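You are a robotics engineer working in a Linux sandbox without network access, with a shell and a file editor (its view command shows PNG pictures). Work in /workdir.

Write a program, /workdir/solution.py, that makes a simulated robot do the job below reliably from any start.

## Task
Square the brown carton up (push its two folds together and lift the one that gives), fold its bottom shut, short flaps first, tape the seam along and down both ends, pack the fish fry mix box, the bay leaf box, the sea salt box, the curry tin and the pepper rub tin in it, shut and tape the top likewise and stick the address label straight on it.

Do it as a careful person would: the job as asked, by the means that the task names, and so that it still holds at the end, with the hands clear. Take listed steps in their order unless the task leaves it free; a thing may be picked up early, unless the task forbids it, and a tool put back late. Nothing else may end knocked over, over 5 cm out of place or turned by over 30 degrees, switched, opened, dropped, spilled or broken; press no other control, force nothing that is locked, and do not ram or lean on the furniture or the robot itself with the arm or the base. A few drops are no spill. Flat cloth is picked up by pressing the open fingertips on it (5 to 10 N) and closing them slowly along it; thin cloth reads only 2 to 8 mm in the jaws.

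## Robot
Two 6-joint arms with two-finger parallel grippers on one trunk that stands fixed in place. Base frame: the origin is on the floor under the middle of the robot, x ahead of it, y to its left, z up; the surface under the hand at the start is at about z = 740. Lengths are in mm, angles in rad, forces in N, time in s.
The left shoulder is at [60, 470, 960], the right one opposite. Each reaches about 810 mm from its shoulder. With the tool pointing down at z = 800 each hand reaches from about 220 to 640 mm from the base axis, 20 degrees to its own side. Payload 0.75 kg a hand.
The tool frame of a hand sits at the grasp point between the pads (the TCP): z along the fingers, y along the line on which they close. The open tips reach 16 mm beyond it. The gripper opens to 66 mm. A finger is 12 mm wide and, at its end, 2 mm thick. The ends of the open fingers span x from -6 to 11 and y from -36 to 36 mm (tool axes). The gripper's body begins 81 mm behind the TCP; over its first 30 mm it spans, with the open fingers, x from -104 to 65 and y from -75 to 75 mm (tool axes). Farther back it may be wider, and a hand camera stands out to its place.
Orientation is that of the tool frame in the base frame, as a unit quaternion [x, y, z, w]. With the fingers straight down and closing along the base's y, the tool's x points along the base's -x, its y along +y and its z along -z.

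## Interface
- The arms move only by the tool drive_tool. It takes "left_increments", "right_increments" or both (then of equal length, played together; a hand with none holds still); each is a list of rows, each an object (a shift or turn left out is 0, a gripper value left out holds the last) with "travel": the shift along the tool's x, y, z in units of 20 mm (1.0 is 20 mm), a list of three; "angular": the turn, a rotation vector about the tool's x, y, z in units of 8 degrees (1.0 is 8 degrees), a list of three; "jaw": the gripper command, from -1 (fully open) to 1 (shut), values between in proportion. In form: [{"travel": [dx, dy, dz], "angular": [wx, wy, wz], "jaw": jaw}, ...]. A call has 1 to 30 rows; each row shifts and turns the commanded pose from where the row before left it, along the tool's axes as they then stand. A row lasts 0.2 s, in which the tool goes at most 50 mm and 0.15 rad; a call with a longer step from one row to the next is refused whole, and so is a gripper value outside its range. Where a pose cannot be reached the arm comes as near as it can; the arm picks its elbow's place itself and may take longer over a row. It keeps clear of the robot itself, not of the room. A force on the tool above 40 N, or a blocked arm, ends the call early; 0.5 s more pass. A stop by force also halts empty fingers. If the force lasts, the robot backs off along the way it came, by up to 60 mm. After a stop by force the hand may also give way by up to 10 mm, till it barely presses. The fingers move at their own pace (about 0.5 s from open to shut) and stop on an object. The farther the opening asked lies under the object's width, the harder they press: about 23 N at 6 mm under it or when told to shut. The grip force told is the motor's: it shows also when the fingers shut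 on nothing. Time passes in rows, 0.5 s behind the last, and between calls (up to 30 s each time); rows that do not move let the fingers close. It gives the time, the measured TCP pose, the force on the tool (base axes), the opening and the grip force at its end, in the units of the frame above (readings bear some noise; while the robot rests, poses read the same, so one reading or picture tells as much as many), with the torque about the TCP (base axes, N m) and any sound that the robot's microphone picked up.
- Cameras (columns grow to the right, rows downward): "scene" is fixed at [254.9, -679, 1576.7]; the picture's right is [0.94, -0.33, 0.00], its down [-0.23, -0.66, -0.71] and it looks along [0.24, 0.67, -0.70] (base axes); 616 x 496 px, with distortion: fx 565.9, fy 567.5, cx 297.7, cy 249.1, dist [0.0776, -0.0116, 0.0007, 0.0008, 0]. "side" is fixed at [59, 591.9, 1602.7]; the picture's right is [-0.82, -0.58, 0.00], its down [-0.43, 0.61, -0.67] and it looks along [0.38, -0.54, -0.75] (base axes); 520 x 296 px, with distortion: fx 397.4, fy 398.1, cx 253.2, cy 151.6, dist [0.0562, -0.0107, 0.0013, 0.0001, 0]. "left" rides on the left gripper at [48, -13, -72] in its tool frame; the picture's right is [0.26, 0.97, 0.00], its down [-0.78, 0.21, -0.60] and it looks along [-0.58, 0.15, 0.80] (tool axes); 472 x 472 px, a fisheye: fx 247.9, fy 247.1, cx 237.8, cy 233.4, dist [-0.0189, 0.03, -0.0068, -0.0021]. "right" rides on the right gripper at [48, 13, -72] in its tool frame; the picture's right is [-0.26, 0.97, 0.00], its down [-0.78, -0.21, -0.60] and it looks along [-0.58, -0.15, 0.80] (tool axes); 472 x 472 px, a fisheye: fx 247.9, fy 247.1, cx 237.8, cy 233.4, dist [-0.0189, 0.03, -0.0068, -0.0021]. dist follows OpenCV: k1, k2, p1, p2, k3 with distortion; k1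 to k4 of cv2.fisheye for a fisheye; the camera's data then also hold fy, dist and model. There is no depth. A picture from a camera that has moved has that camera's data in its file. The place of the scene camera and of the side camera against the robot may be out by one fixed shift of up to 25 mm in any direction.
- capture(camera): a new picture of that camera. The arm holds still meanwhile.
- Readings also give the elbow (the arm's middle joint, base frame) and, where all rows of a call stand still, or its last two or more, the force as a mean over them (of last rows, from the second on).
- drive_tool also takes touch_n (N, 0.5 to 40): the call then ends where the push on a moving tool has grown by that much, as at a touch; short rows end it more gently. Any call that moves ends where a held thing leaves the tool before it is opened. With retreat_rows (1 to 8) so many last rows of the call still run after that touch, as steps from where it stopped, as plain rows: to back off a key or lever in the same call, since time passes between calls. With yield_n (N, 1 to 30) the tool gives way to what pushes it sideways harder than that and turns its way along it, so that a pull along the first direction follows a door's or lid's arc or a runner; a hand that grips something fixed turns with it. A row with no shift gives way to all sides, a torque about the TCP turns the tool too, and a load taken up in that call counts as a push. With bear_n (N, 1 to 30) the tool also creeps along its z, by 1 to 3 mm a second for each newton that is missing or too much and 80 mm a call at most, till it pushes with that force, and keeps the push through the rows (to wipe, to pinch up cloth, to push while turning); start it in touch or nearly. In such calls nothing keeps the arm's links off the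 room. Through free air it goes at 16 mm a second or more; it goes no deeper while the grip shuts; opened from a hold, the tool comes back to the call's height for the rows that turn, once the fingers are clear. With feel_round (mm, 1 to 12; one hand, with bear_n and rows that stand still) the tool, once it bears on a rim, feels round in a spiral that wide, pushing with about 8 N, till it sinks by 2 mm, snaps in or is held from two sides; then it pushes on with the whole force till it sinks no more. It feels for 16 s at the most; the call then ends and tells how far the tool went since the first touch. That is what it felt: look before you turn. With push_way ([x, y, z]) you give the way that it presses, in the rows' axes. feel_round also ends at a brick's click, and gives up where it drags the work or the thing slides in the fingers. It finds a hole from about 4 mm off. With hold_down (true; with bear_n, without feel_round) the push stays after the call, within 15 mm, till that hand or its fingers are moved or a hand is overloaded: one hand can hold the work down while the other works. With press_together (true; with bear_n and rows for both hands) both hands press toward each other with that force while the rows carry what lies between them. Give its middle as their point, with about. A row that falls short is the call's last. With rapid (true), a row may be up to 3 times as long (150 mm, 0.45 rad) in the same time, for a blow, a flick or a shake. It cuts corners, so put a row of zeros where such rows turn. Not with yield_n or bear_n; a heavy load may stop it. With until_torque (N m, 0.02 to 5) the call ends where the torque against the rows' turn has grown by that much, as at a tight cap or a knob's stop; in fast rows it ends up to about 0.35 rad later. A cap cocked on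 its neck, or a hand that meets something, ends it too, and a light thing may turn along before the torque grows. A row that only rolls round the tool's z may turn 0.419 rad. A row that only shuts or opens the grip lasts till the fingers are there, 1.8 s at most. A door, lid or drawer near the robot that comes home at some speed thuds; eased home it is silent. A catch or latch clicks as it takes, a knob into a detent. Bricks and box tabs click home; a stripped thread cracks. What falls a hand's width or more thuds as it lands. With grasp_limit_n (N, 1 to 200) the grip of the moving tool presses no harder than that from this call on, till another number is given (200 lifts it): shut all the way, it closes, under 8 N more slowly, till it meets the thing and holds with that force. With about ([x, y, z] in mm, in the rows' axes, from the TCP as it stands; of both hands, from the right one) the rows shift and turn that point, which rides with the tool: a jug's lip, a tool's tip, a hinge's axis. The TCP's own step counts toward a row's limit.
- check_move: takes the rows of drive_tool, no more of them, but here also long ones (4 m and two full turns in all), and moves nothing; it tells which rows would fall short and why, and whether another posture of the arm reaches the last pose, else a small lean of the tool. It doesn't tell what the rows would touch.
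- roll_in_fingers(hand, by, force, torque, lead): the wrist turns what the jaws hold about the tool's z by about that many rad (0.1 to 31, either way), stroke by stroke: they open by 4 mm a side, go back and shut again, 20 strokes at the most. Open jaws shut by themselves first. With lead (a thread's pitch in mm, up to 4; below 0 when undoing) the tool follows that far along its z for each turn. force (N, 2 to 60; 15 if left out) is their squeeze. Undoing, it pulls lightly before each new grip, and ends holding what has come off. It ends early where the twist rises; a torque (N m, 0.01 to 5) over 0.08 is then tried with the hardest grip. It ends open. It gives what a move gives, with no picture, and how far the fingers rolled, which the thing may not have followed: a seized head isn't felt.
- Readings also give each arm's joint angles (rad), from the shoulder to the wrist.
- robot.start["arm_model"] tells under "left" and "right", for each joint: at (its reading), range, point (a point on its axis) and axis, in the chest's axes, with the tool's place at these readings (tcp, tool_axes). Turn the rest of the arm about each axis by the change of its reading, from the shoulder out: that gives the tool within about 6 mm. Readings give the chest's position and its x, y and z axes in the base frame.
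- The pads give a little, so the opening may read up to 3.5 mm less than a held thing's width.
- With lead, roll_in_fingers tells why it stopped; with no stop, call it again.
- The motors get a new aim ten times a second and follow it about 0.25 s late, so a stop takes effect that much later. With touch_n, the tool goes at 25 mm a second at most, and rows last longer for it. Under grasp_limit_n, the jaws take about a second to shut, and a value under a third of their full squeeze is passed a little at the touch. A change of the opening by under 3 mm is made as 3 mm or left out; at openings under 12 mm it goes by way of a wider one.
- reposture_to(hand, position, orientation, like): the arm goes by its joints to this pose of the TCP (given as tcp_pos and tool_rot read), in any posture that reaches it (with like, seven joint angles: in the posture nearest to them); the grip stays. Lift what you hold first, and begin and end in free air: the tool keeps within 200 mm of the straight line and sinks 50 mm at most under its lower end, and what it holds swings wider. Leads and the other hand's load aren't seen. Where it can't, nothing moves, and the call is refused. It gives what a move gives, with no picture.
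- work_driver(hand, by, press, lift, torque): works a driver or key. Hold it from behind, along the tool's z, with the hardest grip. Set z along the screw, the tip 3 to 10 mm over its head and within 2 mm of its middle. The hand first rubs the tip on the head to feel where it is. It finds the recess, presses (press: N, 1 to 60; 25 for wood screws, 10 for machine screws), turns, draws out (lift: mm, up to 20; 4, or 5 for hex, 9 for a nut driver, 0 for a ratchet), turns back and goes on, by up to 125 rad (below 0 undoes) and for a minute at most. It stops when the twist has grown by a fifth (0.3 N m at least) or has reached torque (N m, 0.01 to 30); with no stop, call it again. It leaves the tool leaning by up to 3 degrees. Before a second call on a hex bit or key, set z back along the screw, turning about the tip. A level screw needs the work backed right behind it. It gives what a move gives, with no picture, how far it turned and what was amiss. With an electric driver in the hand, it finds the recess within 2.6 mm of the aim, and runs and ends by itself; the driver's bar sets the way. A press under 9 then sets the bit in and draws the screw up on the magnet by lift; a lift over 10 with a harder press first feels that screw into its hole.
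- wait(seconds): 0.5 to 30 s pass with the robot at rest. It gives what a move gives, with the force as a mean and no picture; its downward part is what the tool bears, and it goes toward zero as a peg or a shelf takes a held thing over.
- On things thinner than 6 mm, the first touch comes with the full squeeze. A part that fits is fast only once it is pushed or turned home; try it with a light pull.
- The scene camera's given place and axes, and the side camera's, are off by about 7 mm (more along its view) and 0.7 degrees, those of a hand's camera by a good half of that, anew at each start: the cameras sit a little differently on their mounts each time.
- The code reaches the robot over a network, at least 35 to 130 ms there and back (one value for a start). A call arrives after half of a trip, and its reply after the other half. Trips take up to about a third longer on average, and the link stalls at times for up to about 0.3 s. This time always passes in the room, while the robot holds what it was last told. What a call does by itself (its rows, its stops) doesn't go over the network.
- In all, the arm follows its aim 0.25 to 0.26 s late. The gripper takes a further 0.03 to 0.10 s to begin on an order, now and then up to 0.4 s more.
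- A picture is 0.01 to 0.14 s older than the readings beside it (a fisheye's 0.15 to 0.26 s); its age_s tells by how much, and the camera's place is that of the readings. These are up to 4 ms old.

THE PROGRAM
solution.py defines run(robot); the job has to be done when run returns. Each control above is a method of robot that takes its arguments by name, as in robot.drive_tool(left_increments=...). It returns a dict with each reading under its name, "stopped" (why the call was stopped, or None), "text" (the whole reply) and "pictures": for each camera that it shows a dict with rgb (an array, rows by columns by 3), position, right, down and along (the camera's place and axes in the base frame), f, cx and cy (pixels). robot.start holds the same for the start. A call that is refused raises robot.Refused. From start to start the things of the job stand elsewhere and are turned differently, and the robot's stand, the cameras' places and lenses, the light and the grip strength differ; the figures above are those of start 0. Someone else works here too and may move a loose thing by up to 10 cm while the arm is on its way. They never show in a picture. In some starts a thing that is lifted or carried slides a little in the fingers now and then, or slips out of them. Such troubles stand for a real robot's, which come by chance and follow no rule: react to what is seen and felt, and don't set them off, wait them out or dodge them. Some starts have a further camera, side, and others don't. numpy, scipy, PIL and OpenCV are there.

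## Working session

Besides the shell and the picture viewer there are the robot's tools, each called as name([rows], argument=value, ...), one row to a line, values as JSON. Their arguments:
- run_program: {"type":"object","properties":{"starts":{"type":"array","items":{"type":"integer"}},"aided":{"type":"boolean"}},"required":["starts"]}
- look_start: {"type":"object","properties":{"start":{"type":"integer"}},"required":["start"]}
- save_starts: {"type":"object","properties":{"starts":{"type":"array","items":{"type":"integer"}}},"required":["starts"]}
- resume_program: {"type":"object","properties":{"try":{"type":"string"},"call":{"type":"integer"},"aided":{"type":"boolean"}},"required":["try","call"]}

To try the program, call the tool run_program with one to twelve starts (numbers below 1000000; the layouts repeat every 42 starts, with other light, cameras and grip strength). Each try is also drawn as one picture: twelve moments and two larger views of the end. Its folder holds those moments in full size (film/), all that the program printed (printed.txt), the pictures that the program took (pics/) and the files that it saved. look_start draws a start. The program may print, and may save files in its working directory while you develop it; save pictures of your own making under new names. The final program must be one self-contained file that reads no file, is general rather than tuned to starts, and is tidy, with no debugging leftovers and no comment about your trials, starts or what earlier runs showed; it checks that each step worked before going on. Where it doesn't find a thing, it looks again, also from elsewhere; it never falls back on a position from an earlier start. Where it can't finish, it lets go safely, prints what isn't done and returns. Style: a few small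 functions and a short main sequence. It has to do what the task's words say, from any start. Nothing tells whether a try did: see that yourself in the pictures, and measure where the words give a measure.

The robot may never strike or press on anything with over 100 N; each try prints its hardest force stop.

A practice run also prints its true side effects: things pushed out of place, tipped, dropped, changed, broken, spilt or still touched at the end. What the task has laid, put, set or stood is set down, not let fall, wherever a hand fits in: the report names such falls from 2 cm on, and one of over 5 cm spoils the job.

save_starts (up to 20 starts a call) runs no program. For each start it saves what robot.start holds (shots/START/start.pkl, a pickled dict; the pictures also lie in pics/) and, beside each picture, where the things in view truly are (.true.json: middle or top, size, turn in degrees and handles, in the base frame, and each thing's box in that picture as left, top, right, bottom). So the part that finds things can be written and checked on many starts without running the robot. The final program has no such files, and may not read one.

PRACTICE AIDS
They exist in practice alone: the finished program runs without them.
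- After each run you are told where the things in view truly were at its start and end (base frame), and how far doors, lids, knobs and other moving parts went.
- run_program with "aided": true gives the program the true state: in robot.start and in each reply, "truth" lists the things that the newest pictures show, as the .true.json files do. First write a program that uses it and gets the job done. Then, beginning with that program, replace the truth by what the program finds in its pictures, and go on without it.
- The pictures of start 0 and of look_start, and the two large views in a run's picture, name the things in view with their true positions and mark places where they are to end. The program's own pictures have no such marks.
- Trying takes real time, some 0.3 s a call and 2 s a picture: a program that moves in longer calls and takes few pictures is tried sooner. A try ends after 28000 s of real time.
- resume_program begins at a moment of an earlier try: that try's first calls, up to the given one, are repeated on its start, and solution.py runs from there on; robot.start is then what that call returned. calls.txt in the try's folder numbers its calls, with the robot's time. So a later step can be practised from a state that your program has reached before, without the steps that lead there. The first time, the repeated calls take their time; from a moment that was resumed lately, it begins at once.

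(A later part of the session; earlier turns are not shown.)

```bash
cd /workdir; cat src/20_vision.py src/30_calibrate.py src/35_find.py src/40_square.py
```

```text
# ---------------------------------------------------------------- pictures

class View:
    """A picture with its camera."""

    def __init__(self, picture):
        self.rgb = np.asarray(picture["rgb"])
        axes = np.column_stack([picture[key] for key in ("right", "down", "along")])
        self.T = pose(picture["position"], Rotation.from_matrix(axes).as_matrix())
        self.focal = np.array([picture["f"], picture.get("fy", picture["f"])], float)
        self.centre = np.array([picture["cx"], picture["cy"]], float)
        self.dist = np.array(picture.get("dist", np.zeros(5)), float)
        self.fisheye = picture.get("model") == "fisheye"

    def moved(self, T):
        view = object.__new__(View)
        view.__dict__.update(self.__dict__, T=T)
        return view

    def on(self, arm):
        """The same picture with its camera where the arm's calibration puts it."""
        self.given, self.read, self.q, self.opening = self.T, arm.read, arm.q, arm.opening
        return self.recalibrated(arm)

    def recalibrated(self, arm):
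        self.tool = arm.corrected(self.read, self.q)
        return self.moved(self.tool @ inv(self.read) @ self.given @ pose(arm.terms[-6:-3], rot(arm.terms[-3:])))

    def project(self, points):
        x, y, z = np.moveaxis((np.asarray(points, float) - self.T[:3, 3]) @ self.T[:3, :3], -1, 0)
        k = self.dist
        if self.fisheye:
            r = np.hypot(x, y) + 1e-9
            t = np.arctan2(r, z)
            scale = np.minimum(t, 1.5) * np.polyval([*k[3::-1], 1], np.minimum(t, 1.2) ** 2) / r
            u, v = x * scale, y * scale
        else:
            x, y = np.clip(x / np.maximum(z, 1), -2, 2), np.clip(y / np.maximum(z, 1), -2, 2)
            r2 = np.minimum(x * x + y * y, 1.5)
            scale = np.polyval([k[4], k[1], k[0], 1], r2)
            u = x * scale + 2 * k[2] * x * y + k[3] * (r2 + 2 * x * x)
            v = y * scale + 2 * k[3] * x * y + k[2] * (r2 + 2 * y * y)
        return np.stack([u, v], -1) * self.focal + self.centre

    def inside(self, pixels, margin=3):
        ok = ((pixels >= margin) & (pixels < np.array(self.rgb.shape[1::-1]) - margin)).all(-1)
        return ok & (np.linalg.norm(pixels - self.centre, axis=-1) < 252) if self.fisheye else ok

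    def rays(self, pixels):
        K = np.array([[self.focal[0], 0, self.centre[0]], [0, self.focal[1], self.centre[1]], [0, 0, 1]])
        undistort = cv2.fisheye.undistortPoints if self.fisheye else cv2.undistortPoints
        flat = undistort(np.array(pixels, float).reshape(-1, 1, 2), K, self.dist).reshape(-1, 2)
        return np.c_[flat, np.ones(len(flat))] @ self.T[:3, :3].T

    def on_level(self, pixels, z):
        rays = self.rays(pixels)
        return self.T[:3, 3] + rays * ((z - self.T[2, 3]) / rays[:, 2:])

    def sample(self, image, pixels):
        """Values of an image of this view's size at pixels given in an array of two or three dimensions."""
        grid = np.asarray(pixels, np.float32).reshape(len(pixels), -1, 2)
        values = cv2.remap(image, grid[..., 0], grid[..., 1], cv2.INTER_LINEAR)
        return values.reshape(pixels.shape[:-1] + image.shape[2:])


# ---------------------------------------------------------------- the flat carton and self-calibration

def flat_edges():
    """Points on the flat carton's top face: place, inward direction, and kind (0 rim, 1 slot, 2 crease)."""
    lines = []
    for s in (1, -1):
        lines += [((-110, s * 131.5, 6.9), (42, s * 131.5, 12.7), -s * Y, 0),
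                  ((58, s * 135.5, 13.5), (282, s * 135.5, 13), -s * Y, 0),
                  ((287, s * 55, 12.5), (287, s * 130, 12.5), -X, 0),
                  ((-117, s * 55, 6.5), (-117, s * 125, 6.5), X, 0),
                  ((50, s * 55, 13), (50, s * 125, 13), X, 1),
                  ((-110, s * 46.5, 6.9), (42, s * 46.5, 12.7), Y, 2),
                  ((58, s * 50.5, 13.5), (282, s * 50.5, 13), Y, 2)]
    points = np.vstack([np.linspace(a, b, 14) for a, b, _, _ in lines]) - 85 * X
    return points, np.repeat([line[2] for line in lines], 14, 0), np.repeat([line[3] for line in lines], 14)


def profiles(view, image, points, inward, along, reach):
    """An image sampled across edges: the profiles, their offsets, and the pixels with their normals."""
    pixels = view.project(points)
    tangent = view.project(points + along) - pixels
    tangent /= np.linalg.norm(tangent, axis=1, keepdims=True) + 1e-9
    normal = tangent[:, ::-1] * [-1, 1]
    normal *= np.where((normal * (view.project(points + inward) - pixels)).sum(1) < 0, -1, 1)[:, None]
    offsets = np.arange(-reach - 2, reach + 2.01, 0.25)
    across = pixels[:, None] + offsets[:, None] * normal[:, None]
    values = np.mean([view.sample(image, across + d * tangent[:, None]) for d in range(-2, 3)], axis=0)
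    return values, offsets[8:-8], pixels, normal


def gripper_mask(view):
    """Where a picture is dull and grey, as the robot is."""
    rgb = cv2.GaussianBlur(view.rgb, (0, 0), 1).astype(np.float32)
    dull = (rgb[..., 0] - rgb[..., 2] < 12) & (rgb[..., 1] < 150)
    return cv2.dilate(cv2.morphologyEx(dull.astype(np.uint8), cv2.MORPH_OPEN, np.ones((7, 7))), np.ones((9, 9)))


def sight_flat(view, flat, reach):
    """Camera pose relative to the flat carton, with the information matrix of (shift, turn), or None."""
    grey = cv2.GaussianBlur(view.rgb[..., :2].mean(-1).astype(np.float32), (0, 0), 0.7)
    hidden, (points, inward, kind) = gripper_mask(view), flat_edges()
    start, x = inv(flat) @ view.T, np.zeros(6)

    def camera(x):
        return view.moved(pose(start[:3, 3] + x[:3], rot(x[3:]) @ start[:3, :3]))

    card = np.median(view.sample(grey, camera(x).project(points + 25 * inward)))
    for reach in [r for r in (26, 22, 18, 12, 8, 4, 2.5, 2.5) if r <= reach]:
        values, offsets, pixels, normal = profiles(camera(x), grey, points, inward, np.cross(inward, Z), reach)
        step = (values[:, 12:-4] - values[:, 4:-12]) * ((values[:, 16:] > 0.75 * card) | (reach <= 4))
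        line = (values[:, :-16] + values[:, 16:]) / 2 - values[:, 8:-8]
        score = np.where((kind == 0)[:, None], step, line)
        found = pixels + offsets[score.argmax(1), None] * normal
        ok = (score.max(1) > np.where(kind == 2, 3, 18)) & view.inside(found) & ((kind == 0) | (reach <= 4))
        ok &= view.sample(hidden, found) == 0
        if ok.sum() < 20:
            return None
        fit = least_squares(
            lambda x: np.r_[((camera(x).project(points[ok]) - found[ok]) * normal[ok]).sum(1), x[:3] / 30, x[3:] / 0.1],
            x, loss="cauchy", f_scale=max(0.4, reach / 6), x_scale=[1, 1, 1, 0.003, 0.003, 0.003])
        x = fit.x
    if (abs(fit.fun) < 0.7).sum() < max(70, 0.7 * ok.sum()):
        return None
    return camera(x).T, fit.jac.T @ fit.jac


def solve_calibration(rig, sights, flat):
    """Fit both arms' terms and the flat carton's place to the sights. Returns the place and each sight's misfit."""
    n = len(SPREAD)
    floor = np.diag([0.7] * 3 + [0.1 * DEG] * 3) ** 2
    for _ in range(4):
        H = np.diag(np.r_[SPREAD, SPREAD, 100, 100, 1] ** -2.0)
        g = -H @ np.r_[rig.left.terms, rig.right.terms, 0, 0, 0]
        misfits = []
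        for arm, view, relative, information in sights:
            believed, seen = view.recalibrated(arm).T, flat @ relative
            error = np.r_[(seen - believed)[:3, 3], rotvec(seen @ inv(believed))]
            lever = np.block([[np.eye(3), -skew((believed - view.tool)[:3, 3])], [np.zeros((3, 3)), np.eye(3)]])
            A = np.zeros((6, 2 * n + 3))
            first = rig.arms.index(arm) * n
            A[:, first:first + n] = np.hstack([lever @ arm.basis(view.q), np.kron(np.eye(2), believed[:3, :3])])
            A[:2, -3:-1], A[:, -1] = -np.eye(2), -np.r_[np.cross(Z, (seen - flat)[:3, 3]), Z]
            B = np.kron(np.eye(2), flat[:3, :3])
            W = np.linalg.inv(B @ np.linalg.inv(information) @ B.T * 0.5 + floor)
            misfits.append(np.sqrt(error @ W @ error / 6))
            H, g = H + A.T @ W @ A, g + A.T @ W @ error
        step = np.linalg.solve(H, g)
        rig.left.terms, rig.right.terms = rig.left.terms + step[:n], rig.right.terms + step[n:2 * n]
        flat = placed(*(flat[:2, 3] + step[-3:-1]), yaw_of(flat) + step[-1])
    return flat, np.array(misfits)


def gaze(eye, target, roll):
    """Tool pose that aims the hand's camera from about `eye` at `target`; at roll 0 the camera is uppermost."""
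    along = unit(np.subtract(target, eye))
    return tool(eye, along, np.cross(along, Z)) @ turn(Z, roll) @ turn(Y, 0.5) @ shift(-48, 0, 72)


def calibration_poses(arm, target):
    """Varied poses, high over the table, from which the hand's camera sees the whole flat carton."""
    poses = []
    for x, y, z, roll in ((380, 200, 1130, 0), (330, 330, 1030, -50), (470, 260, 1050, -80), (430, 150, 1150, -130),
                          (300, 220, 1060, 40), (400, 310, 1000, 80), (470, 210, 1100, 120), (340, 150, 1130, 150),
                          (420, 250, 1020, 20), (300, 290, 1120, -20)):
        eye = np.array([x, arm.side * y + 0.5 * target[1], z])
        poses.append(gaze(eye, target, arm.side * roll * DEG))
    return poses


def calibrate(rig, flat):
    """Find the arms' and cameras' errors from views of the flat carton. Returns the carton's place."""
    sights = []
    for k, poses in enumerate(zip(*[calibration_poses(arm, flat[:3, 3]) for arm in rig.arms])):
        goals = {arm: T for arm, T in zip(rig.arms, poses) if arm.slack(T) > 0.1}
        if goals:
            rig.swing(goals)
            rig.note(rig.robot.wait(seconds=0.5))
        for arm in goals:
            view = rig.look(arm)
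            sight = sight_flat(view, flat, 26 if k < 3 else 12)
            if sight:
                sights.append((arm, view, *sight))
                flat, misfits = solve_calibration(rig, sights, flat)
    for name in rig.fixed:
        view = rig.look(name)
        sight = sight_flat(view, flat, 22)
        if sight:
            rig.fixed[name] = flat @ sight[0] @ inv(view.T)
    return flat



# ---------------------------------------------------------------- finding things

def views_of(rig, target, arms):
    """Pictures of a place, taken by the given hands from above and their own side."""
    rig.swing({arm: gaze(target + (-100, 250 * arm.side, 270), target, np.pi) for arm in arms})
    rig.note(rig.robot.wait(seconds=0.5))
    return [rig.look(arm) for arm in arms]


# ---------------------------------------------------------------- squaring the carton up
# Flat frame: origin on the table midway between the folds, x toward the right fold, y toward the top flaps.

LONG, SHORT, GRIP_LINE = 240.0, 170.0, -30.0
BOTTOM_UP, TOP_UP = TABLE + 135.5, TABLE + 52.5


def fold_tip(arm):
    """Edge of the outer fingertip, which pushes on a fold."""
    return np.array([4.0, 33.0 * arm.side, 16.0])


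def at_folds(rig, frame, span, heights, leans, tilts, force=0.0):
    """Goals for the outer fingertips on a frame's x axis, with the hands leaning outward and tilted toward its y."""
    goals = {}
    for arm, z, lean, tilt in zip(rig.arms, *np.broadcast_arrays(heights, leans, tilts, (0, 0))[:3]):
        s, c = arm.side * np.sin(lean * DEG), np.cos(lean * DEG)
        T = tool(np.array([-arm.side * span / 2, 0, z]), (s, 0, -c), -np.array([c, 0, s]), fold_tip(arm))
        T = frame @ T @ turn(Y, tilt * DEG, fold_tip(arm) - 7 * np.sign(tilt) * X)
        goals[arm] = arm.pressing(T, force * arm.side * frame[:3, 0])
    return goals


def span_at(opening):
    """Distance between the fingertips in the two folds when the walls stand open by an angle."""
    return 2 + np.hypot(LONG + SHORT * np.cos(opening * DEG), SHORT * np.sin(opening * DEG))


def fold_span(rig):
    left, right = (apply(arm.pose, fold_tip(arm)) for arm in rig.arms)
    return np.linalg.norm(left - right)


def tilts_for(frame):
    """The more the carton lies askew, the more the hands tilt to keep their wrists bent."""
    return np.multiply((0.6, -0.3), yaw_of(frame) / DEG + 90)


def feel_table(rig, line):
    """Lower the fingertips beside the folds till they touch. Returns the heights that they read there."""
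    def beside(z):
        return at_folds(rig, line @ shift(2), 432, z, 18, tilts_for(line))

    rig.swing(beside(120), {arm: 66 for arm in rig.arms})
    rig.move(beside(25))
    rig.settle(beside(25), 2.5)
    for arm, T in beside(-15).items():
        if not rig.move({arm: T}, 20, touch_n=8):
            raise Failed("the table is not felt")
    return np.array([apply(arm.pose, fold_tip(arm))[2] - apply(T, fold_tip(arm))[2] for arm, T in beside(0.7).items()])


def crack_open(rig, line, spot):
    """Push the two folds together, with the fingertips at the height of their creases, and lift them a little."""
    def squeezing(span, force):
        return at_folds(rig, line, span, creases, 18, tilts_for(line), force)

    creases = feel_table(rig, line) + (3.5, 9.0)
    print("   creases", creases)
    rig.move(squeezing(418, 0), 40)
    rig.settle(squeezing(418, 0), 0.7)
    force = min(16, *(58 / gap(squeezing(408, 1)[arm], T)[0] for arm, T in squeezing(408, 0).items()))
    rig.move(squeezing(408, force), 40)
    for t, heights, leans, most in ((0, (5, 33), (21, 18), 16), (0.15, (22, 62), (31, 23), 11)):
        frame = between(line, spot, t)
        rig.move(at_folds(rig, frame, 408, heights, leans, tilts_for(frame), min(force, most)), 50)
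    return 370 < fold_span(rig) < 409


def stand_up(rig, line, spot):
    """Roll the opening carton upright between its folds, bottom up, and bend it so far past square that it stays square."""
    def rising(t, roll, z, opening, lean, force):
        frame = between(line, spot, t)
        tilts = tilts_for(frame) - np.interp(roll, [60, 90], [0, 8])
        return at_folds(rig, frame @ shift(z=z) @ turn(X, -roll * DEG), span_at(opening), 0, lean, tilts, force)

    def upright(yaw, opening, force):
        frame, oblique = spot @ turn(Z, yaw * DEG) @ shift(z=135.5 - GRIP_LINE) @ turn(X, -90 * DEG), max(yaw - 16, 0)
        return at_folds(rig, frame, span_at(opening), 0, (92 - oblique, 90 + oblique), -12 - yaw / 4, force)

    steps = ((0.45, 10, 72, 22, 42, 9), (0.6, 20, 105, 26, 60, 8), (0.7, 32, 138, 30, 78, 7), (0.8, 45, 165, 34, 90, 6),
             (0.9, 60, 182, 38, 90, 5.5), (1, 75, 186, 43, 90, 5), (1, 90, 180, 48, 90, 4.5))
    rig.move(path([rising(*step) for step in steps] + [upright(0, 54, 4)]), 110)
    rig.move(path([upright(16 * t, 54 + 80 * t, 3 - t) for t in np.linspace(0.125, 1, 8)]), 90)
    rig.move(path([upright(16 + 24 * t, 134 - 30 * t, 1) for t in np.linspace(0.2, 1, 5)]), 70)
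    rig.move(path([upright(40, opening, 0) for opening in (85, 50)]), 70)
    rig.move({arm: shift(z=60) @ arm.goal @ shift(z=-30) for arm in rig.arms})
    return placed(*spot[:2, 3], 95 * DEG, BOTTOM_UP)


def square_up(rig, job):
    line, spot = find_flat(rig, job.flat) @ shift(y=GRIP_LINE), placed(*job.spot, -90 * DEG)
    if not crack_open(rig, line, spot):
        raise Failed("the carton does not open")
    box = find_box(rig, stand_up(rig, line, spot))
    prefold(rig, box)
    job.box = find_box(rig, box)
```

```bash
cd /workdir; cat src/45_flaps.py src/48_carry.py src/50_gun.py src/90_main.py
```

```text
# ---------------------------------------------------------------- flaps
# Box frame: origin in the middle between the walls, x along the seam toward the left hand, z up.

def heading(azimuth):
    return np.array([np.cos(azimuth), np.sin(azimuth), 0.0])


def fingertips(p, outward, elevation, normal):
    """Hand, camera up, that comes from `outward` at an elevation and touches a face of that normal at p."""
    T = tool(p, -outward * np.cos(elevation) - Z * np.sin(elevation), np.cross(Z, outward))
    return T @ shift(-np.clip(4 - 40 * (T[:3, 0] @ normal), -3, 11), 0, -16)


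def on_flap(hinge, out, angle, radius):
    """Point on a flap's outer face, and its normal, when it is folded in by `angle`."""
    normal = out * np.cos(angle) + Z * np.sin(angle)
    return hinge + radius * (Z * np.cos(angle) - out * np.sin(angle)) + 2 * normal, normal


def on_short_flap(box, arm, angle):
    out = arm.side * X
    p, normal = on_flap(122 * out + 46.5 * Z, out, angle * DEG, 58)
    return box @ fingertips(p, out, np.interp(angle, [0, 137], [40, 72]) * DEG, normal)


def on_near_flap(box, arm, angle, force):
    p, normal = on_flap(87 * Y + 50.5 * Z, Y, angle * DEG, 55)
    return arm.pressing(box @ fingertips(p, unit(Y - X), 50 * DEG, normal), -force * box[:3, :3] @ normal)


def on_far_flap(box, arm, angle, force):
    """Open hand whose one fingertip pushes the far flap; when that is shut, the other rests on the near flap."""
    p, normal = on_flap(-87 * Y + 50.5 * Z, -Y, angle * DEG, np.interp(angle, [45, 90], [66, 54]))
    return arm.pressing(box @ tool(p + 80 * X, -X - 1.3 * Z, -Y, (11, 33, 16)), -force * box[:3, :3] @ normal)


def beside_seam(box, arm, force):
    """Shut left hand that holds the box down by its far flap, out of the tape gun's way."""
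    T = tool(np.array([30, -68, 52.5]), (-1, 1, -1.5), -X - Y, (11, 0, 16))
    return arm.pressing(box @ T, -force * Z)


def astride(box, arm, x, y, z, roll, opening, down=0.0):
    """Open hand at its end of the box: one fingertip at (x, y, z) on the short flap, the other outside a long flap."""
    out, slope = arm.side * X, 24 * DEG
    T = tool(np.array([arm.side * x, -arm.side * y, z]), -out * np.cos(slope) - Z * np.sin(slope), np.cross(Z, out))
    return arm.pressing(box @ T @ turn(Z, roll * DEG) @ shift(-4, -1 - opening / 2, -16), -down * Z)


def prefold(rig, box):
    """Fold the short flaps in once, which breaks their creases and forces the walls square."""
    rig.swing({arm: shift(z=50) @ on_short_flap(box, arm, -35) for arm in rig.arms}, {arm: 30 for arm in rig.arms})
    angles = (-30, 0, 15, 30, 45, 60, 75, 90, 60, 30, 0)
    rig.move({arm: [on_short_flap(box, arm, angle) for angle in angles] for arm in rig.arms}, 90)
    rig.lift(60, *rig.arms)


def fold_flaps(rig, box):
    """Hold the short flaps down with one finger of each hand while the other finger rolls a long flap over them."""
    def go(arms, *places, **options):
        rig.move({arm: [astride(box, arm, *place) for place in places] for arm in arms}, 80, **options)

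    rig.swing({arm: astride(box, arm, 170, 42, 150, 10, 66) for arm in rig.arms}, {arm: 66 for arm in rig.arms})
    go(rig.arms, (150, 42, 110, 10, 66), (120, 42, 102, 10, 66), (100, 40, 96, 10, 66, 2), (86, 40, 80, 10, 66, 5),
       (80, 38, 62, 15, 66, 7), (80, 38, 50, 20, 66, 9))
    for arm in rig.right, rig.left:
        go([arm], (82, 35, 50, 45, 66, 10))
        go([arm], (82, 35, 50, 50, 50, 10), (84, 35, 50, 75, 50, 11), (86, 35, 49, 100, 50, 12), openings={arm: 50})
        go([arm], (88, 38, 54, 100, 50, 5), (115, 40, 56, 100, 50, 4), (142, 42, 56, 100, 50, 4),
           (142, 42, 30, 100, 50, 6), (140, 42, 6, 100, 50, 10))
    go(rig.arms, (145, 42, 40, 100, 50), (190, 42, 100, 90, 50), (200, 42, 160, 90, 50))


def shut_long_flaps(rig, box):
    """Shut the long flaps and leave the left hand holding both down."""
    left, right = rig.arms
    rig.swing({right: shift(z=70) @ on_near_flap(box, right, 25, 0), left: shift(z=80) @ on_far_flap(box, left, 0, 0)},
              {right: 0, left: 66})
    rig.move({right: [on_near_flap(box, right, *step) for step in ((25, 0), (50, 2), (70, 5), (90, 10))]}, 80)
    steps = ((0, 0), (25, 1), (45, 6), (60, 6), (75, 7), (90, 10))
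    rig.move({left: [on_far_flap(box, left, *step) for step in steps]}, 80)
    rig.lift(100, right)


# ---------------------------------------------------------------- moving the box

CORNER, PIVOT = np.array([124.0, -89.0, 0.0]), -22.0


def on_end_walls(rig, box, room=0.0, force=0.0):
    """Goals for shut fingertips on the two end walls."""
    goals = {}
    for arm in rig.arms:
        normal = arm.side * box[:3, 0]
        along = -heading((94 if arm is rig.left else -74) * DEG) - 0.62 * Z
        T = tool(apply(box, (arm.side * 125, 0, 22)), along, np.cross(Z, along), (-3, 0, 16))
        goals[arm] = arm.pressing(T @ shift(z=-room), -force * normal)
    return goals


def carry_box(rig, box, to):
    """Clamp the box between its end walls and set it down at another place."""
    rig.swing(on_end_walls(rig, shift(z=50) @ box, 80), {arm: 0 for arm in rig.arms})
    rig.move(path([on_end_walls(rig, box, 50), on_end_walls(rig, box, 12)]))
    rig.move(on_end_walls(rig, box, 0, 7), 40)
    lifted = [shift(z=15) @ between(box, to, t) for t in np.linspace(0, 1, 7)]
    rig.move(path([on_end_walls(rig, T, 0, 7) for T in lifted + [to]]), 80)
    rig.move(path([on_end_walls(rig, to, 12), on_end_walls(rig, to, 50), on_end_walls(rig, shift(z=50) @ to, 80)]), 100)
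    return find_box(rig, to)


def on_corners(rig, box, room=0.0, force=0.0):
    """Goals for open hands astride two opposite edges of the box, leaning toward where the arms come from."""
    goals = {}
    for arm in rig.arms:
        out = arm.side * unit(X - Y)
        want = box[:3, :3].T @ unit(heading((80 if arm is rig.left else -92) * DEG) + 0.6 * Z)
        swerve = np.clip(np.arctan2(np.cross(out, want)[2], out @ want), -0.4, 0.4)
        rise, level = np.clip(np.arcsin(want[2]), -0.55, 0.55), rot(Z * swerve) @ out
        middle = arm.side * CORNER + PIVOT * Z - 33 * rot(-Z * swerve) @ out + room * level
        T = tool(middle, -level * np.cos(rise) - Z * np.sin(rise), np.cross(Z, level), (4, 0, 16))
        goals[arm] = arm.pressing(box @ T, -force * box[:3, :3] @ unit(arm.side * CORNER))
    return goals


def turn_over(rig, box, spot):
    """Turn the box over about the diagonal between two opposite edges."""
    yaw = 72 * DEG - yaw_of(box) - 2 * np.arctan2(CORNER[1], CORNER[0])
    way = []
    for t in np.linspace(0, 1, 25):
        height = np.interp(t, [0, 0.2, 0.75, 1], [BOTTOM_UP + PIVOT, 950, 950, TOP_UP - PIVOT])
        R = rot(Z * yaw * t ** 2) @ box[:3, :3] @ rot(unit(CORNER) * -np.pi * np.clip((t - 0.05) / 0.85, 0, 1))
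        way.append(pose(np.r_[box[:2, 3] + t * (spot - box[:2, 3]), height], R) @ shift(z=-PIVOT))
    rig.swing(on_corners(rig, shift(z=130) @ box, 70), {arm: 66 for arm in rig.arms})
    rig.move(path([on_corners(rig, box, 60), on_corners(rig, box, 10)]))
    rig.move(on_corners(rig, box, 0, 8), 40)
    rig.move(path([on_corners(rig, T, 0, 8) for T in way]), 100)
    rig.move(path([on_corners(rig, way[-1], 12), on_corners(rig, way[-1], 60),
                   on_corners(rig, shift(z=130) @ way[-1], 70)]), 100)
    return find_box(rig, placed(*spot, 72 * DEG, TOP_UP))


# ---------------------------------------------------------------- the tape gun
# Gun frame: x to the nose, z up along the roller while the gun lies on its side, origin on the table.

ROLLER, ROLLER_RADIUS = np.array([139.5, -47.5, 29.0]), 12.0
GUN_WEIGHT, GUN_CENTRE = 3.7, np.array([38.0, 14.0, 29.0])
TOP_GRIP = tool(np.array([-52, -14, 29.0]), -Z, Y)
WORK_GRIP = tool(np.array([-52, -14, 22.0]), (np.sin(42 * DEG), 0, -np.cos(42 * DEG)), -Y)
ROOF, END = 52.5 + ROLLER_RADIUS, 124 + ROLLER_RADIUS


def gun_rolled(lying, t):
    """The gun part t of the way from lying to standing on its roller, whose lower rim stays in place."""
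    rim = ROLLER * (1, 1, 0) - ROLLER_RADIUS * Y
    return (lying @ pose(rim) @ turn(Z, -35 * DEG * t) @ turn(X, 90 * DEG * t)
            @ turn(Z, -35 * DEG * t, ROLLER_RADIUS * Y) @ pose(-rim))


def gun_upright(box, centre, pitch):
    """The gun with its roller's middle at `centre` of the box frame, trailing along the seam, handle up by `pitch`."""
    return box @ pose(centre, np.column_stack([-X, Z, Y])) @ turn(Z, -pitch * DEG) @ pose(-ROLLER)


def parking_place(arm, flat, gun):
    """Where the gun is clear of the carton and lies right for the wrist."""
    x, y = np.clip(gun[0, 3], 388, 470), min(-465, apply(flat, (205, 0, 0))[1] - 150)
    return placed(x, y, np.arctan2(y - arm.shoulder[1], x - 150) - 36 * DEG)


def grasp_gun(rig, guess, grip):
    """Take the lying gun by its handle. Returns where it lies."""
    arm = rig.right
    rig.swing({arm: shift(z=200) @ guess @ grip}, {arm: 56})
    gun = find_gun(rig, guess)
    rig.move({arm: [shift(z=100) @ gun @ grip, shift(z=30) @ gun @ grip]})
    rig.move({arm: gun @ grip}, 60)
    rig.settle({arm: gun @ grip})
    rig.grip({arm: 0})
    if not 17 < arm.opening < 28:
        raise Failed("the tape gun is not in the hand")
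    return gun


def slide_gun(rig, guess, to):
    """Slide the lying gun over the table."""
    arm, gun = rig.right, grasp_gun(rig, guess, TOP_GRIP)
    rig.move({arm: [shift(z=3) @ between(gun, to, t) @ TOP_GRIP for t in np.linspace(0.2, 1, 5)]}, 80)
    rig.grip({arm: 56})
    rig.lift(200, arm)
    return to


def take_gun(rig, guess):
    """Roll the gun upright on the table, where its weight cannot twist it in the fingers, and lift it."""
    arm, gun = rig.right, grasp_gun(rig, guess, WORK_GRIP)
    hold = inv(gun) @ arm.pose
    rig.move({arm: [gun_rolled(gun, t) @ hold for t in np.linspace(0.1, 1, 10)]}, 120)
    rig.lift(120, arm)
    return held_gun(rig, hold)


def lay_gun(rig, hold, place):
    arm = rig.right
    rig.swing({arm: shift(z=150) @ gun_rolled(place, 1) @ hold})
    hold = held_gun(rig, hold)
    rig.move({arm: shift(z=25) @ gun_rolled(place, 1) @ hold})
    rig.move({arm: [shift(z=3) @ gun_rolled(place, t) @ hold for t in np.linspace(1, 0, 11)]}, 100)
    rig.grip({arm: 56})
    rig.lift(200, arm)


class Taping:
    """Steers the held gun's roller in the box frame. Each stretch of tape that sticks is heard to rip off the roll."""

    def __init__(self, rig, box, hold):
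        self.rig, self.arm, self.box, self.hold = rig, rig.right, box, hold
        self.bias = np.zeros(3)
        rig.sounds.clear()

    @property
    def stuck(self):
        return self.rig.sounds.count("rip")

    @property
    def roller(self):
        return apply(inv(self.box) @ self.arm.pose @ inv(self.hold), ROLLER)

    def goal(self, x, z, pitch, push=np.zeros(3)):
        gun = gun_upright(self.box, self.bias + (x, 0, z), pitch)
        T = self.arm.pressing(gun @ self.hold, GUN_WEIGHT * Z, apply(gun, GUN_CENTRE))
        return self.arm.pressing(T, self.box[:3, :3] @ push, apply(gun, ROLLER))

    def go(self, *places, speed=50):
        self.rig.move({self.arm: [self.goal(*place) for place in places]}, speed)

    def hover(self, x, z, pitch):
        """Bring the roller down to a place in free air, and learn how far the arm falls short there."""
        self.go((x, z + 24, pitch), (x, z, pitch), speed=80)
        self.hold = held_gun(self.rig, self.hold)
        self.bias = np.clip(self.bias + (x, 0, z) - self.roller, -30, 30)

    def press(self, x, z, pitch, way, forces):
        """Push the roller on with growing force till the tape sticks. Returns the force that did it, or None."""
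        before = self.stuck
        for force in forces:
            self.go((x, z, pitch, force * way), speed=50)
            if self.stuck > before:
                return force
        return None

    def stick(self, x, z, pitch, way):
        """Stick the stretch at a place, coming from free air."""
        for lower in (0, 8, -6):
            self.hover(x - 12 * way[0], z - lower - 12 * way[2], pitch)
            if self.press(x, z - lower * abs(way[0]), pitch, way, (3, 5, 7, 9, 11)):
                return
        raise Failed("the tape does not stick")

    def along_wall(self, end, pitch):
        """Stick both stretches of an end wall, in the order in which the tape runs."""
        for z in (44, 16)[::end]:
            self.stick(end * END, z, pitch, -end * X)
            self.go((end * (END + 12), z, pitch))

    def along_roof(self, first, last):
        """Stick the seam's stretches from `first` up to `last`."""
        for k in range(first, last):
            x = 20 * k - 110
            if k == 0:
                self.stick(x, ROOF, 90, -Z)
            else:
                self.press(x, ROOF, 90, -Z, (6, 8.5, 11))
            self.bias[:2] += 0.5 * ((x, 0) - self.roller[:2])
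        self.go((x, ROOF + 15, 90))

    def cut(self):
        """Tilt the blade against the tape and draw the gun away till the tape parts."""
        for place in ((175, 15, 45), (190, 45, 70), (195, 85, 80), (195, 125, 80), (195, 165, 80)):
            self.go(place, speed=80)
            if "snap" in self.rig.sounds:
                return
        raise Failed("the tape is not cut")


def tape_seam(rig, box, hold):
    """Run the tape up one end wall, along the seam and down the other, while the left hand holds the box."""
    left, taping = rig.left, Taping(rig, box, hold)
    rig.swing({rig.right: taping.goal(-175, 90, 110)})
    taping.along_wall(-1, 110)
    taping.go((-146, 78, 100), speed=80)
    taping.along_roof(0, 5)
    rig.lift(60, left, speed=60)
    rig.swing({left: shift(z=60) @ beside_seam(box, left, 0)}, {left: 0})
    rig.move({left: [shift(z=20) @ beside_seam(box, left, 0), beside_seam(box, left, 9)]}, 80)
    taping.along_roof(5, 12)
    taping.go((135, 82, 60), (150, 65, 35), speed=80)
    taping.along_wall(1, 35)
    taping.cut()
    taping.go((150, 190, 80), (-100, 190, 90), speed=150)
    rig.lift(120, left)
    return taping.hold


# ---------------------------------------------------------------- the job

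def look_round(rig, job):
    job.flat = calibrate(rig, find_flat(rig, None))
    job.spot = np.array([np.clip(apply(job.flat, (-85, 0, 0))[0] + 70, 365, 415), -100])
    job.gun = job.gun_home = find_gun(rig, None)


def make_room(rig, job):
    job.gun = slide_gun(rig, job.gun, parking_place(rig.right, job.flat, job.gun))


def fold_shut(rig, job):
    fold_flaps(rig, job.box)
    box = find_box(rig, job.box)
    job.box = carry_box(rig, box, placed(*job.spot, 140 * DEG, box[2, 3]))


def tape_shut(rig, job):
    shut_long_flaps(rig, job.box)
    job.box = find_box(rig, job.box, [rig.right])
    hold = tape_seam(rig, job.box, take_gun(rig, job.gun))
    lay_gun(rig, hold, job.gun)


def set_upright(rig, job):
    box = turn_over(rig, find_box(rig, job.box), job.spot + (0, 20))
    job.box = carry_box(rig, box, placed(*(job.spot + (0, 60)), 102 * DEG, TOP_UP))


def put_gun_back(rig, job):
    slide_gun(rig, job.gun, job.gun_home)


STEPS = (("looking round", look_round),
         ("making room", make_room),
         ("squaring the carton up", square_up),
         ("folding the bottom shut", fold_shut),
         ("taping the bottom", tape_shut),
         ("turning the carton over", set_upright),
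         ("putting the tape gun back", put_gun_back))
```

```bash
cd /workdir; cat src/dev.py exp/all.py exp/sqa.py tools/build.py tools/calls.py tools/dry.py; ls; ls tools exp; ls runs 2>/dev/null | tail -20
```

```text
# ---- DEV HARNESS
import pickle, base64, time, traceback
np.set_printoptions(precision=1, suppress=True, linewidth=200)
class Tap:
    def __init__(s, robot, n0=0):
        s.r=robot; s.n=n0; s.start=robot.start; s.Refused=robot.Refused; s.truth={}; s.t=robot.start.get('time_s'); s.keep(robot.start); s.log=[]
    def keep(s, rep):
        s.now={t['name']:t for t in rep.get('truth',[])}
        s.truth.update(s.now); s.t=rep.get('time_s',s.t)
    def __getattr__(s, name):
        def f(**kw):
            rep=getattr(s.r,name)(**kw); s.n+=1; s.keep(rep)
            s.log.append((s.n,name,{k:v for k,v in rep.items() if k not in('pictures','text')}))
            if rep.get('stopped') and 'as was asked' not in rep['stopped']: print('  [%d] STOPPED'%s.n, rep['stopped'][:75])
            extra=[l for l in rep.get('text','').split('\n') if l and not l.startswith(('time_s','left_','right_','chest','taken','left joints','right joints','stopped','stops so far')+(() if globals().get('HEAR') else ('heard: rip',)))]
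            if extra: print('  [%d]'%s.n, ' | '.join(extra)[:260])
            return rep
        return f
def save(rig, job, tag=''):
    st=dict(arms={a.name:{k:v for k,v in a.__dict__.items()} for a in rig.arms}, rig={k:v for k,v in rig.__dict__.items() if k not in('robot','reply','left','right','arms')}, job=dict(job.__dict__), truth=rig.robot.truth)
    pickle.dump(st,open('state_%d.pkl'%rig.robot.n,'wb')); print('== CHECKPOINT',tag,'call',rig.robot.n,'t',rig.robot.t)
class Bag: pass
_play=Rig.play; SLACK={}
def _p(s,aims,*a,**k):
    import sys
    f=sys._getframe(1)
    while f.f_code.co_name in('move','swing','settle','grip','lift','go'): f=f.f_back
    for arm,way in aims.items():
        key=f.f_code.co_name+arm.name[0].upper(); v=(round(float(min(arm.slack(T) for T in way)),2),s.robot.n); SLACK[key]=min(v,SLACK.get(key,v))
    return _play(s,aims,*a,**k)
Rig.play=_p
def boot(robot):
    if STATE is None: return Rig(Tap(robot)), (Job() if 'Job' in globals() else Bag())
    st=pickle.loads(base64.b64decode(STATE)); tap=Tap(robot,CALL0); tap.truth={**st['truth'],**tap.truth}
    rig=object.__new__(Rig); rig.robot=tap; rig.reply=robot.start; rig.sounds=[]
    for n in('left','right'):
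        a=object.__new__(Arm); a.__dict__.update(st['arms'][n]); setattr(rig,n,a)
    rig.arms=(rig.left,rig.right); rig.__dict__.update(st['rig']); job=Job() if 'Job' in globals() else Bag(); job.__dict__.update(st['job'])
    return rig, job
def true_place(rig,name):
    t=rig.robot.truth[name]; return placed(*t['centre'][:2],t['yaw']*DEG)
def tell(rig,tag=''):
    T=rig.robot.now; c=T.get('brown carton',{})
    ab=lambda n:''.join(w[0] for w in n.split()[2:]).upper()
    print('[%d] %s'%(rig.robot.n,tag),'C',c.get('centre'),c.get('yaw'),c.get('tilt'),' '.join('%s=%d'%(ab(n),t['now']) for n,t in sorted(T.items()) if 'now' in t and n.startswith('brown') and abs(t['now'])>=1),
          '| L',rig.left.pose[:3,3].round().astype(int),rig.left.force.round().astype(int),round(rig.left.opening),'R',rig.right.pose[:3,3].round().astype(int),rig.right.force.round().astype(int),round(rig.right.opening))
def snap(rig,*cams):
    return [rig.look(c) for c in (cams or ('scene',))]
def run(robot):
    import contextlib
    with open('out.txt','w') as f, contextlib.redirect_stdout(f):
        rig,job=boot(robot)
        try: experiment(rig,job)
        except Exception: flaps(rig,'FAILED'); print('\n'.join(l for l in traceback.format_exc().split('\n')[3:] if not l.startswith('    ')).replace('File "','').replace('solution.py",','')[-600:])
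        save(rig,job,'end'); print('min slack',{k:v for k,v in SLACK.items() if v[0]<0.15})
    pickle.dump(rig.robot.log,open('log.pkl','wb')); pickle.dump(SHOTS,open('shots.pkl','wb'))
def flaps(rig,t=''):
    T=rig.robot.now; c=T.get('brown carton',{})
    ab=lambda n:''.join(w[0] for w in n.split()[2:]).upper()
    print(rig.robot.n,t,'C',c.get('centre'),c.get('yaw'),c.get('tilt'),' '.join('%s=%.0f'%(ab(n),v['now']) for n,v in sorted(T.items()) if 'now' in v and n.startswith('brown') and abs(v['now'])>=1 and ab(n) not in('BW','RW')))
def track(rig,box,fn,goals,t='',**kw):
    w=path(goals); print('    slack',[round(float(min(a.slack(T) for T in w[a])),2) for a in w],end=' ')
    rig.move(w,**kw); flaps(rig,t)
def true_box(rig,guess):
    T=rig.robot.now; up='bottom' if guess[2,3]>830 else 'top'; P={}; A=[]; c=[]
    for w in('front','back','left','right'):
        t=T.get('brown carton %s %s flap'%(w,up))
        if t:
            p=np.array(t['pivot'],float); P[w]=p; long=w in('front','back'); a=unit(np.array(t['axis'])*(1,1,0)); n=np.cross(Z,a); n*=np.sign(n@(p-guess[:3,3]))
            c.append(p-n*(87 if long else 122))
            a=a if long else n
            A+=[a*np.sign(a@guess[:3,0])]*(100 if long else 1)
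    if not A: print('   no flap in truth',list(T)); return guess
    m=np.mean(c,0)
    for u,v in(('left','right'),('front','back')):
        if u in P and v in P: m=(P[u]+P[v])/2
    a=np.mean(A,0); return placed(m[0],m[1],np.arctan2(a[1],a[0]),guess[2,3])
def true_hold(rig,H):
    """tool pose in the gun frame, from truth"""
    g=rig.robot.now.get('red tape gun'); R=rig.right
    if not g: print('   no gun in truth'); return H
    Ge=R.pose@inv(H); c=apply(inv(Ge),g['centre']); h=apply(inv(Ge),g['handles'][0])
    a,b=unit([94.2,16.6,0]),unit(c-h); Q=rot(unit(np.cross(a,b)+1e-9)*np.arccos(np.clip(a@b,-1,1)))
    return inv(pose(c-Q@(29*Z),Q))@H
SHOTS=[]
def keep(rig,tag,views,**more):
    SHOTS.append(dict(tag=tag,n=rig.robot.n,views=[v.__dict__ for v in views],truth=dict(rig.robot.now),**more))
def fmt(T): return '(%.0f %.0f %.0f)'%(T[0,3],T[1,3],yaw_of(T)/DEG)
def dev_box(rig,guess,arms=None):
    views=views_of(rig,guess[:3,3],arms or rig.arms); B=true_box(rig,guess); keep(rig,'box',views,guess=guess,true=B)
    flaps(rig,'box '+fmt(guess)+'->'+fmt(B)); return B
def dev_flat(rig,guess):
    if guess is None:
        if 'brown carton' not in rig.robot.truth: views_of(rig,np.array([400,-100,740.]),rig.arms)
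        return true_place(rig,'brown carton')@shift(85)
    views=views_of(rig,guess[:3,3],rig.arms); T=rig.robot.now; F=guess
    for n,a in(('brown carton left wall',-35),('brown carton back wall',170)):
        if n in T:
            ax=np.array(T[n]['axis']); F=placed(*T[n]['centre'][:2],np.arctan2(ax[1],ax[0])+np.pi/2)@shift(85-a)
    if 'brown carton' in T and abs(T['brown carton']['centre'][2]-742)<4: F=true_place(rig,'brown carton')@shift(85)
    keep(rig,'flat',views,guess=guess,true=F); print(rig.robot.n,'flat',fmt(guess),'->',fmt(F)); return F
def dev_gun(rig,guess):
    if guess is None:
        c=dev_flat(rig,None)[:3,3]+(18,-315,0); rig.swing({rig.right:gaze(c+(-60,30,330),c,np.pi)})
    v=rig.look(rig.right); keep(rig,'gun',[v],guess=guess)
    if 'red tape gun' not in rig.robot.now: print('   no gun in truth'); return guess
    G=true_place(rig,'red tape gun'); print(rig.robot.n,'gun',guess is not None and fmt(guess),'->',fmt(G)); return G
def dev_held(rig,H):
    v=rig.look(rig.right); Ht=true_hold(rig,H); keep(rig,'held',[v],guess=H,true=Ht,tool=rig.right.pose); return Ht
for _n_,_f_ in dict(find_box=dev_box,find_flat=dev_flat,find_gun=dev_gun,held_gun=dev_held).items(): globals().setdefault(_n_,_f_)
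def steps(rig,job,first,last):
    for k,(name,step) in list(enumerate(STEPS))[first:last+1]:
        step(rig,job); save(rig,job,'%d %s'%(k,name))
def trace_taping():
    _go=Taping.go
    def go(s,*p,**k):
        n=s.stuck; _go(s,*p,**k); rig=s.rig; Ht=true_hold(rig,s.hold); G=inv(s.box)@s.arm.pose@inv(Ht); q=p[-1]; c=rig.robot.now.get('brown carton',{})
        print(rig.robot.n,np.round(q[:3]).astype(int),'F%d'%(np.abs(q[3]).max() if len(q)>3 else 0),'true',apply(G,ROLLER).round().astype(int),'rot',(rotvec(s.hold@inv(Ht))/DEG).round().astype(int)[1:],'sl %.1f'%s.arm.slack(s.goal(*q)),'RIP %d'%s.stuck if s.stuck>n else '')
    Taping.go=go
def experiment(rig,job):
    steps(rig,job,0,99)
def pose_info(rig):
    T=rig.robot.now; o=[]
    for n in('left wall','back wall'):
        t=T.get('brown carton '+n)
        if t: o.append('%s th%.0f c%s ax%s'%(n[0],t['now'] if n[0]=='l' else 180-t['now'],np.round(t['centre']).astype(int),np.round(t['axis'],2).tolist())); break
    return ' '.join(o)
_mv=Rig.move
def mv(s,*a,**k):
    import sys
    r=_mv(s,*a,**k); f=sys._getframe(1).f_code.co_name
    if f in('crack_open','stand_up','prefold'): print(s.robot.n,f[:5],'span %.0f'%fold_span(s),pose_info(s))
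    return r
Rig.move=mv
def experiment(rig,job):
    steps(rig,job,0,99)
#!/usr/bin/env python3
# build.py [exp/file.py [run_dir call]]  -> solution.py  (no args: final program)
import sys,glob,base64
src=''.join(open(f).read() for f in sorted(glob.glob('/workdir/src/[0-9]*.py')))
if len(sys.argv)>1:
    st='None';c=0
    if len(sys.argv)>2:
        c=int(sys.argv[3]); st=repr(base64.b64encode(open(f'/workdir/runs/{sys.argv[2]}/state_{c}.pkl','rb').read()).decode())
    src+=open('/workdir/src/dev.py').read()+f'\nSTATE={st}\nCALL0={c}\n'+open(sys.argv[1]).read()
compile(src,'s','exec'); open('/workdir/solution.py','w').write(src)
import pickle,sys,numpy as np
np.set_printoptions(precision=0,suppress=True,linewidth=200)
d=sys.argv[1]; a,b=int(sys.argv[2]),int(sys.argv[3])
for n,name,r in pickle.load(open(f'/workdir/runs/{d}/log.pkl','rb')):
    if a<=n<=b and name!='capture':
        T={t['name']:t for t in r.get('truth',[])}; c=T.get('brown carton',{}); ab=lambda n:''.join(w[0] for w in n.split()[2:]).upper()
        f=lambda k:' '.join('%.0f'%v for v in np.atleast_1d(r[k]))
        print(n,'%.0f'%r['time_s'],'L',f('left_tcp_pos'),'F',f('left_contact_force'),'| R',f('right_tcp_pos'),'F',f('right_contact_force'),'|',c.get('centre',''),c.get('yaw',''),c.get('tilt',''),' '.join('%s=%.0f'%(ab(n),v['now']) for n,v in sorted(T.items()) if 'now' in v and n.startswith('brown') and abs(v['now'])>=1 and ab(n) not in('BW','RW')),r.get('heard') or '')
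import os; os.environ['OMP_NUM_THREADS']=os.environ['OPENBLAS_NUM_THREADS']='1'
# dry run over all layouts: slack per function
import sys,io,contextlib
exec(open('/workdir/tools/lay.py').read().split("if __name__")[0]); exec(open('/workdir/tools/clear.py').read())
class Dry:
    Refused=RuntimeError
    def __init__(s,n): s.start=Fake(n).start; s.n=0; s.t=0
class Bag: pass
SL={}; HIT={}; WHY={}; HP=hand_pts(66)[::5]; cur=[0]; KO={}
def play(s,aims,openings=None,**o):
    f=sys._getframe(1)
    while f.f_code.co_name in('move','swing','settle','grip','lift','go','<lambda>'): f=f.f_back
    for arm,way in aims.items():
        key=f.f_code.co_name+':%d'%f.f_lineno+arm.name[0].upper(); qs=[arm.solve(T) for T in [arm.aim]+way]
        v=min(arm.slack(T) for T in way)
        if all(q is not None for q in qs) and np.abs(np.diff(qs,axis=0)).max()>.6: v=min(v,-0.5)
        if v<0.15:
            q=arm.solve(min(way,key=arm.slack)); WHY[key,cur[0]]='far' if q is None else ['-1','-2','-3','-4','-5','-6','+1','+2','+3','+4','+5','+6','elb','wr'][np.argmin(np.r_[q-LOW,HIGH-q,q[2]-.4,q[4]-.2])]
        SL.setdefault(key,{}); SL[key][cur[0]]=min(v,SL[key].get(cur[0],9))
        c=min(min(np.maximum(p[:,0]-172,p[:,2]-836).min(),p[p.shape[0]//2:,2].min()-740) for p in [apply(T,HP) for T in way[::2]])
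        KO.setdefault(key,{}); KO[key][cur[0]]=min(c,KO[key].get(cur[0],999))
        for nm,t in LAY[cur[0]].items():
            if (nm.endswith(('box','tin','board','tray')) and not key.startswith(('pack','pick','take_item'))) or nm=='address label' and 'label' not in key:
                h=np.array(t['size'])/2; O=placed(*t['centre'][:2],t['yaw']*DEG,t['centre'][2]); lo,hi=(-h,h) if nm!='address label' else ((-66,-57,-75),(66,105,0))
                for T in way[::2]+way[-1:]:
                    if np.linalg.norm((T-O)[:3,3])<380:
                        c=sd_box(apply(T,HP),O,lo,hi).min()
                        if c<10: HIT.setdefault(key,{}); HIT[key][cur[0],nm[:6]]=min(round(c),HIT[key].get((cur[0],nm[:6]),99))
        arm.aim=arm.read=way[-1]; arm.q=qs[-1] if qs[-1] is not None else arm.q
        if openings and arm in openings: arm.opening=max(openings[arm],22)
    s.robot.t+=0.2*len(way)+0.7
    s.sounds+=['rip','snap']
    if 'touch_n' in o: arm.aim=arm.read=shift(z=15)@arm.aim
    return 'touch_n' in o
Rig.play=play; Rig.note=lambda s,r:None; Rig.look=lambda s,c:None; Dry.wait=lambda s,**k:None
def find_box(rig,g,arms=None,**k): views_of(rig,g[:3,3],arms or rig.arms); return g
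def find_flat(rig,g):
    if g is not None: views_of(rig,g[:3,3],rig.arms)
    return g if g is not None else P(cur[0],'brown carton')@shift(85)
def calibrate(rig,f): return f
def find_gun(rig,g): return g if g is not None else placed(*(P(cur[0],'brown carton')[:2,3]+(18,-400)),np.random.uniform(-25,25)*DEG)
def held_gun(rig,H): return H
def fold_span(rig): return 403
for _f in glob.glob('/workdir/tools/dry_more.py'): exec(open(_f).read())
N=[int(a) for a in sys.argv[1:]] or [n for n in range(42) if n!=18]
ERR={}
def one(n):
    cur[0]=n; np.random.seed(n); rig=Rig(Dry(n)); job=Bag()
    try:
        for name,step in STEPS: step(rig,job)
    except Failed as e: ERR.setdefault(name,[]).append((n,str(e)[4:]))
    return SL,KO,HIT,WHY,ERR,rig.robot.t
import multiprocessing as mp
with mp.get_context('fork').Pool(maxtasksperchild=1) as pool: R=pool.map(one,N,1)
for r in R:
    for D,d in zip((SL,KO,HIT),r):
        for k,v in d.items(): D.setdefault(k,{}).update(v)
    WHY.update(r[3])
    for k,v in r[4].items(): ERR.setdefault(k,[]).extend(v)
for k,v in ERR.items(): print(k,len(v),v[:3])
print('time',round(R[-1][-1]))
for k,v in SL.items():
    bad={n:'%.2f %s'%(x,WHY[k,n]) for n,x in sorted(v.items(),key=lambda t:t[1]) if x<0.15}; ko={n:round(float(x)) for n,x in sorted(KO[k].items(),key=lambda t:t[1]) if x<12}
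    if bad or ko: print(k,len(bad),dict(list(bad.items())[:4]),'keep-out',len(ko),dict(list(ko.items())[:3]))
for k,v in HIT.items(): print('near',k,dict(sorted(v.items(),key=lambda t:t[1])[:3]))
exp
layouts.pkl
layouts2.pkl
pics
runs
shots
solution.py
src
start0
tools
v
exp:
all.py
fing.py
fl1.py
fl10.py
fl11.py
fl2.py
fl3.py
fl4.py
fl5.py
fl6.py
fl7.py
fl8.py
fl9.py
gr1.py
gr2.py
gt.py
gun1.py
gun2.py
gun3.py
gun4.py
gun5.py
keep.py
sq1.py
sq10.py
sq11.py
sq12.py
sq13.py
sq14.py
sq15.py
sq16.py
sq17.py
sq18.py
sq19.py
sq2.py
sq20.py
sq21.py
sq3.py
sq4.py
sq5.py
sq6.py
sq7.py
sq8.py
sq9.py
sqa.py
t1.py
t2.py
t3.py
t4.py
t5.py
touch.py
tp1.py
tp2.py
tp3.py
tp4.py
tp5.py
tp6.py
tp7.py
tp8.py
tp9.py
tph.py
w1.py
w2.py
w3.py
w4.py
x0.py

tools:
build.py
calls.py
cam.py
clear.py
crop.py
dry.py
flip.py
gs2.py
gunsearch.py
idan.py
idfit.py
idmodel.py
kin.py
last.sh
lay.py
lib.py
mont.py
pics.sh
tab.py
tops.py
067_start27
068_start27
069_start27
070_start27
071_start27
072_start27
073_start27
074_start27
075_start27
076_start27
077_start12
077_start26
077_start27
077_start35
078_start12
078_start26
078_start35
079_start12
079_start26
079_start29
```

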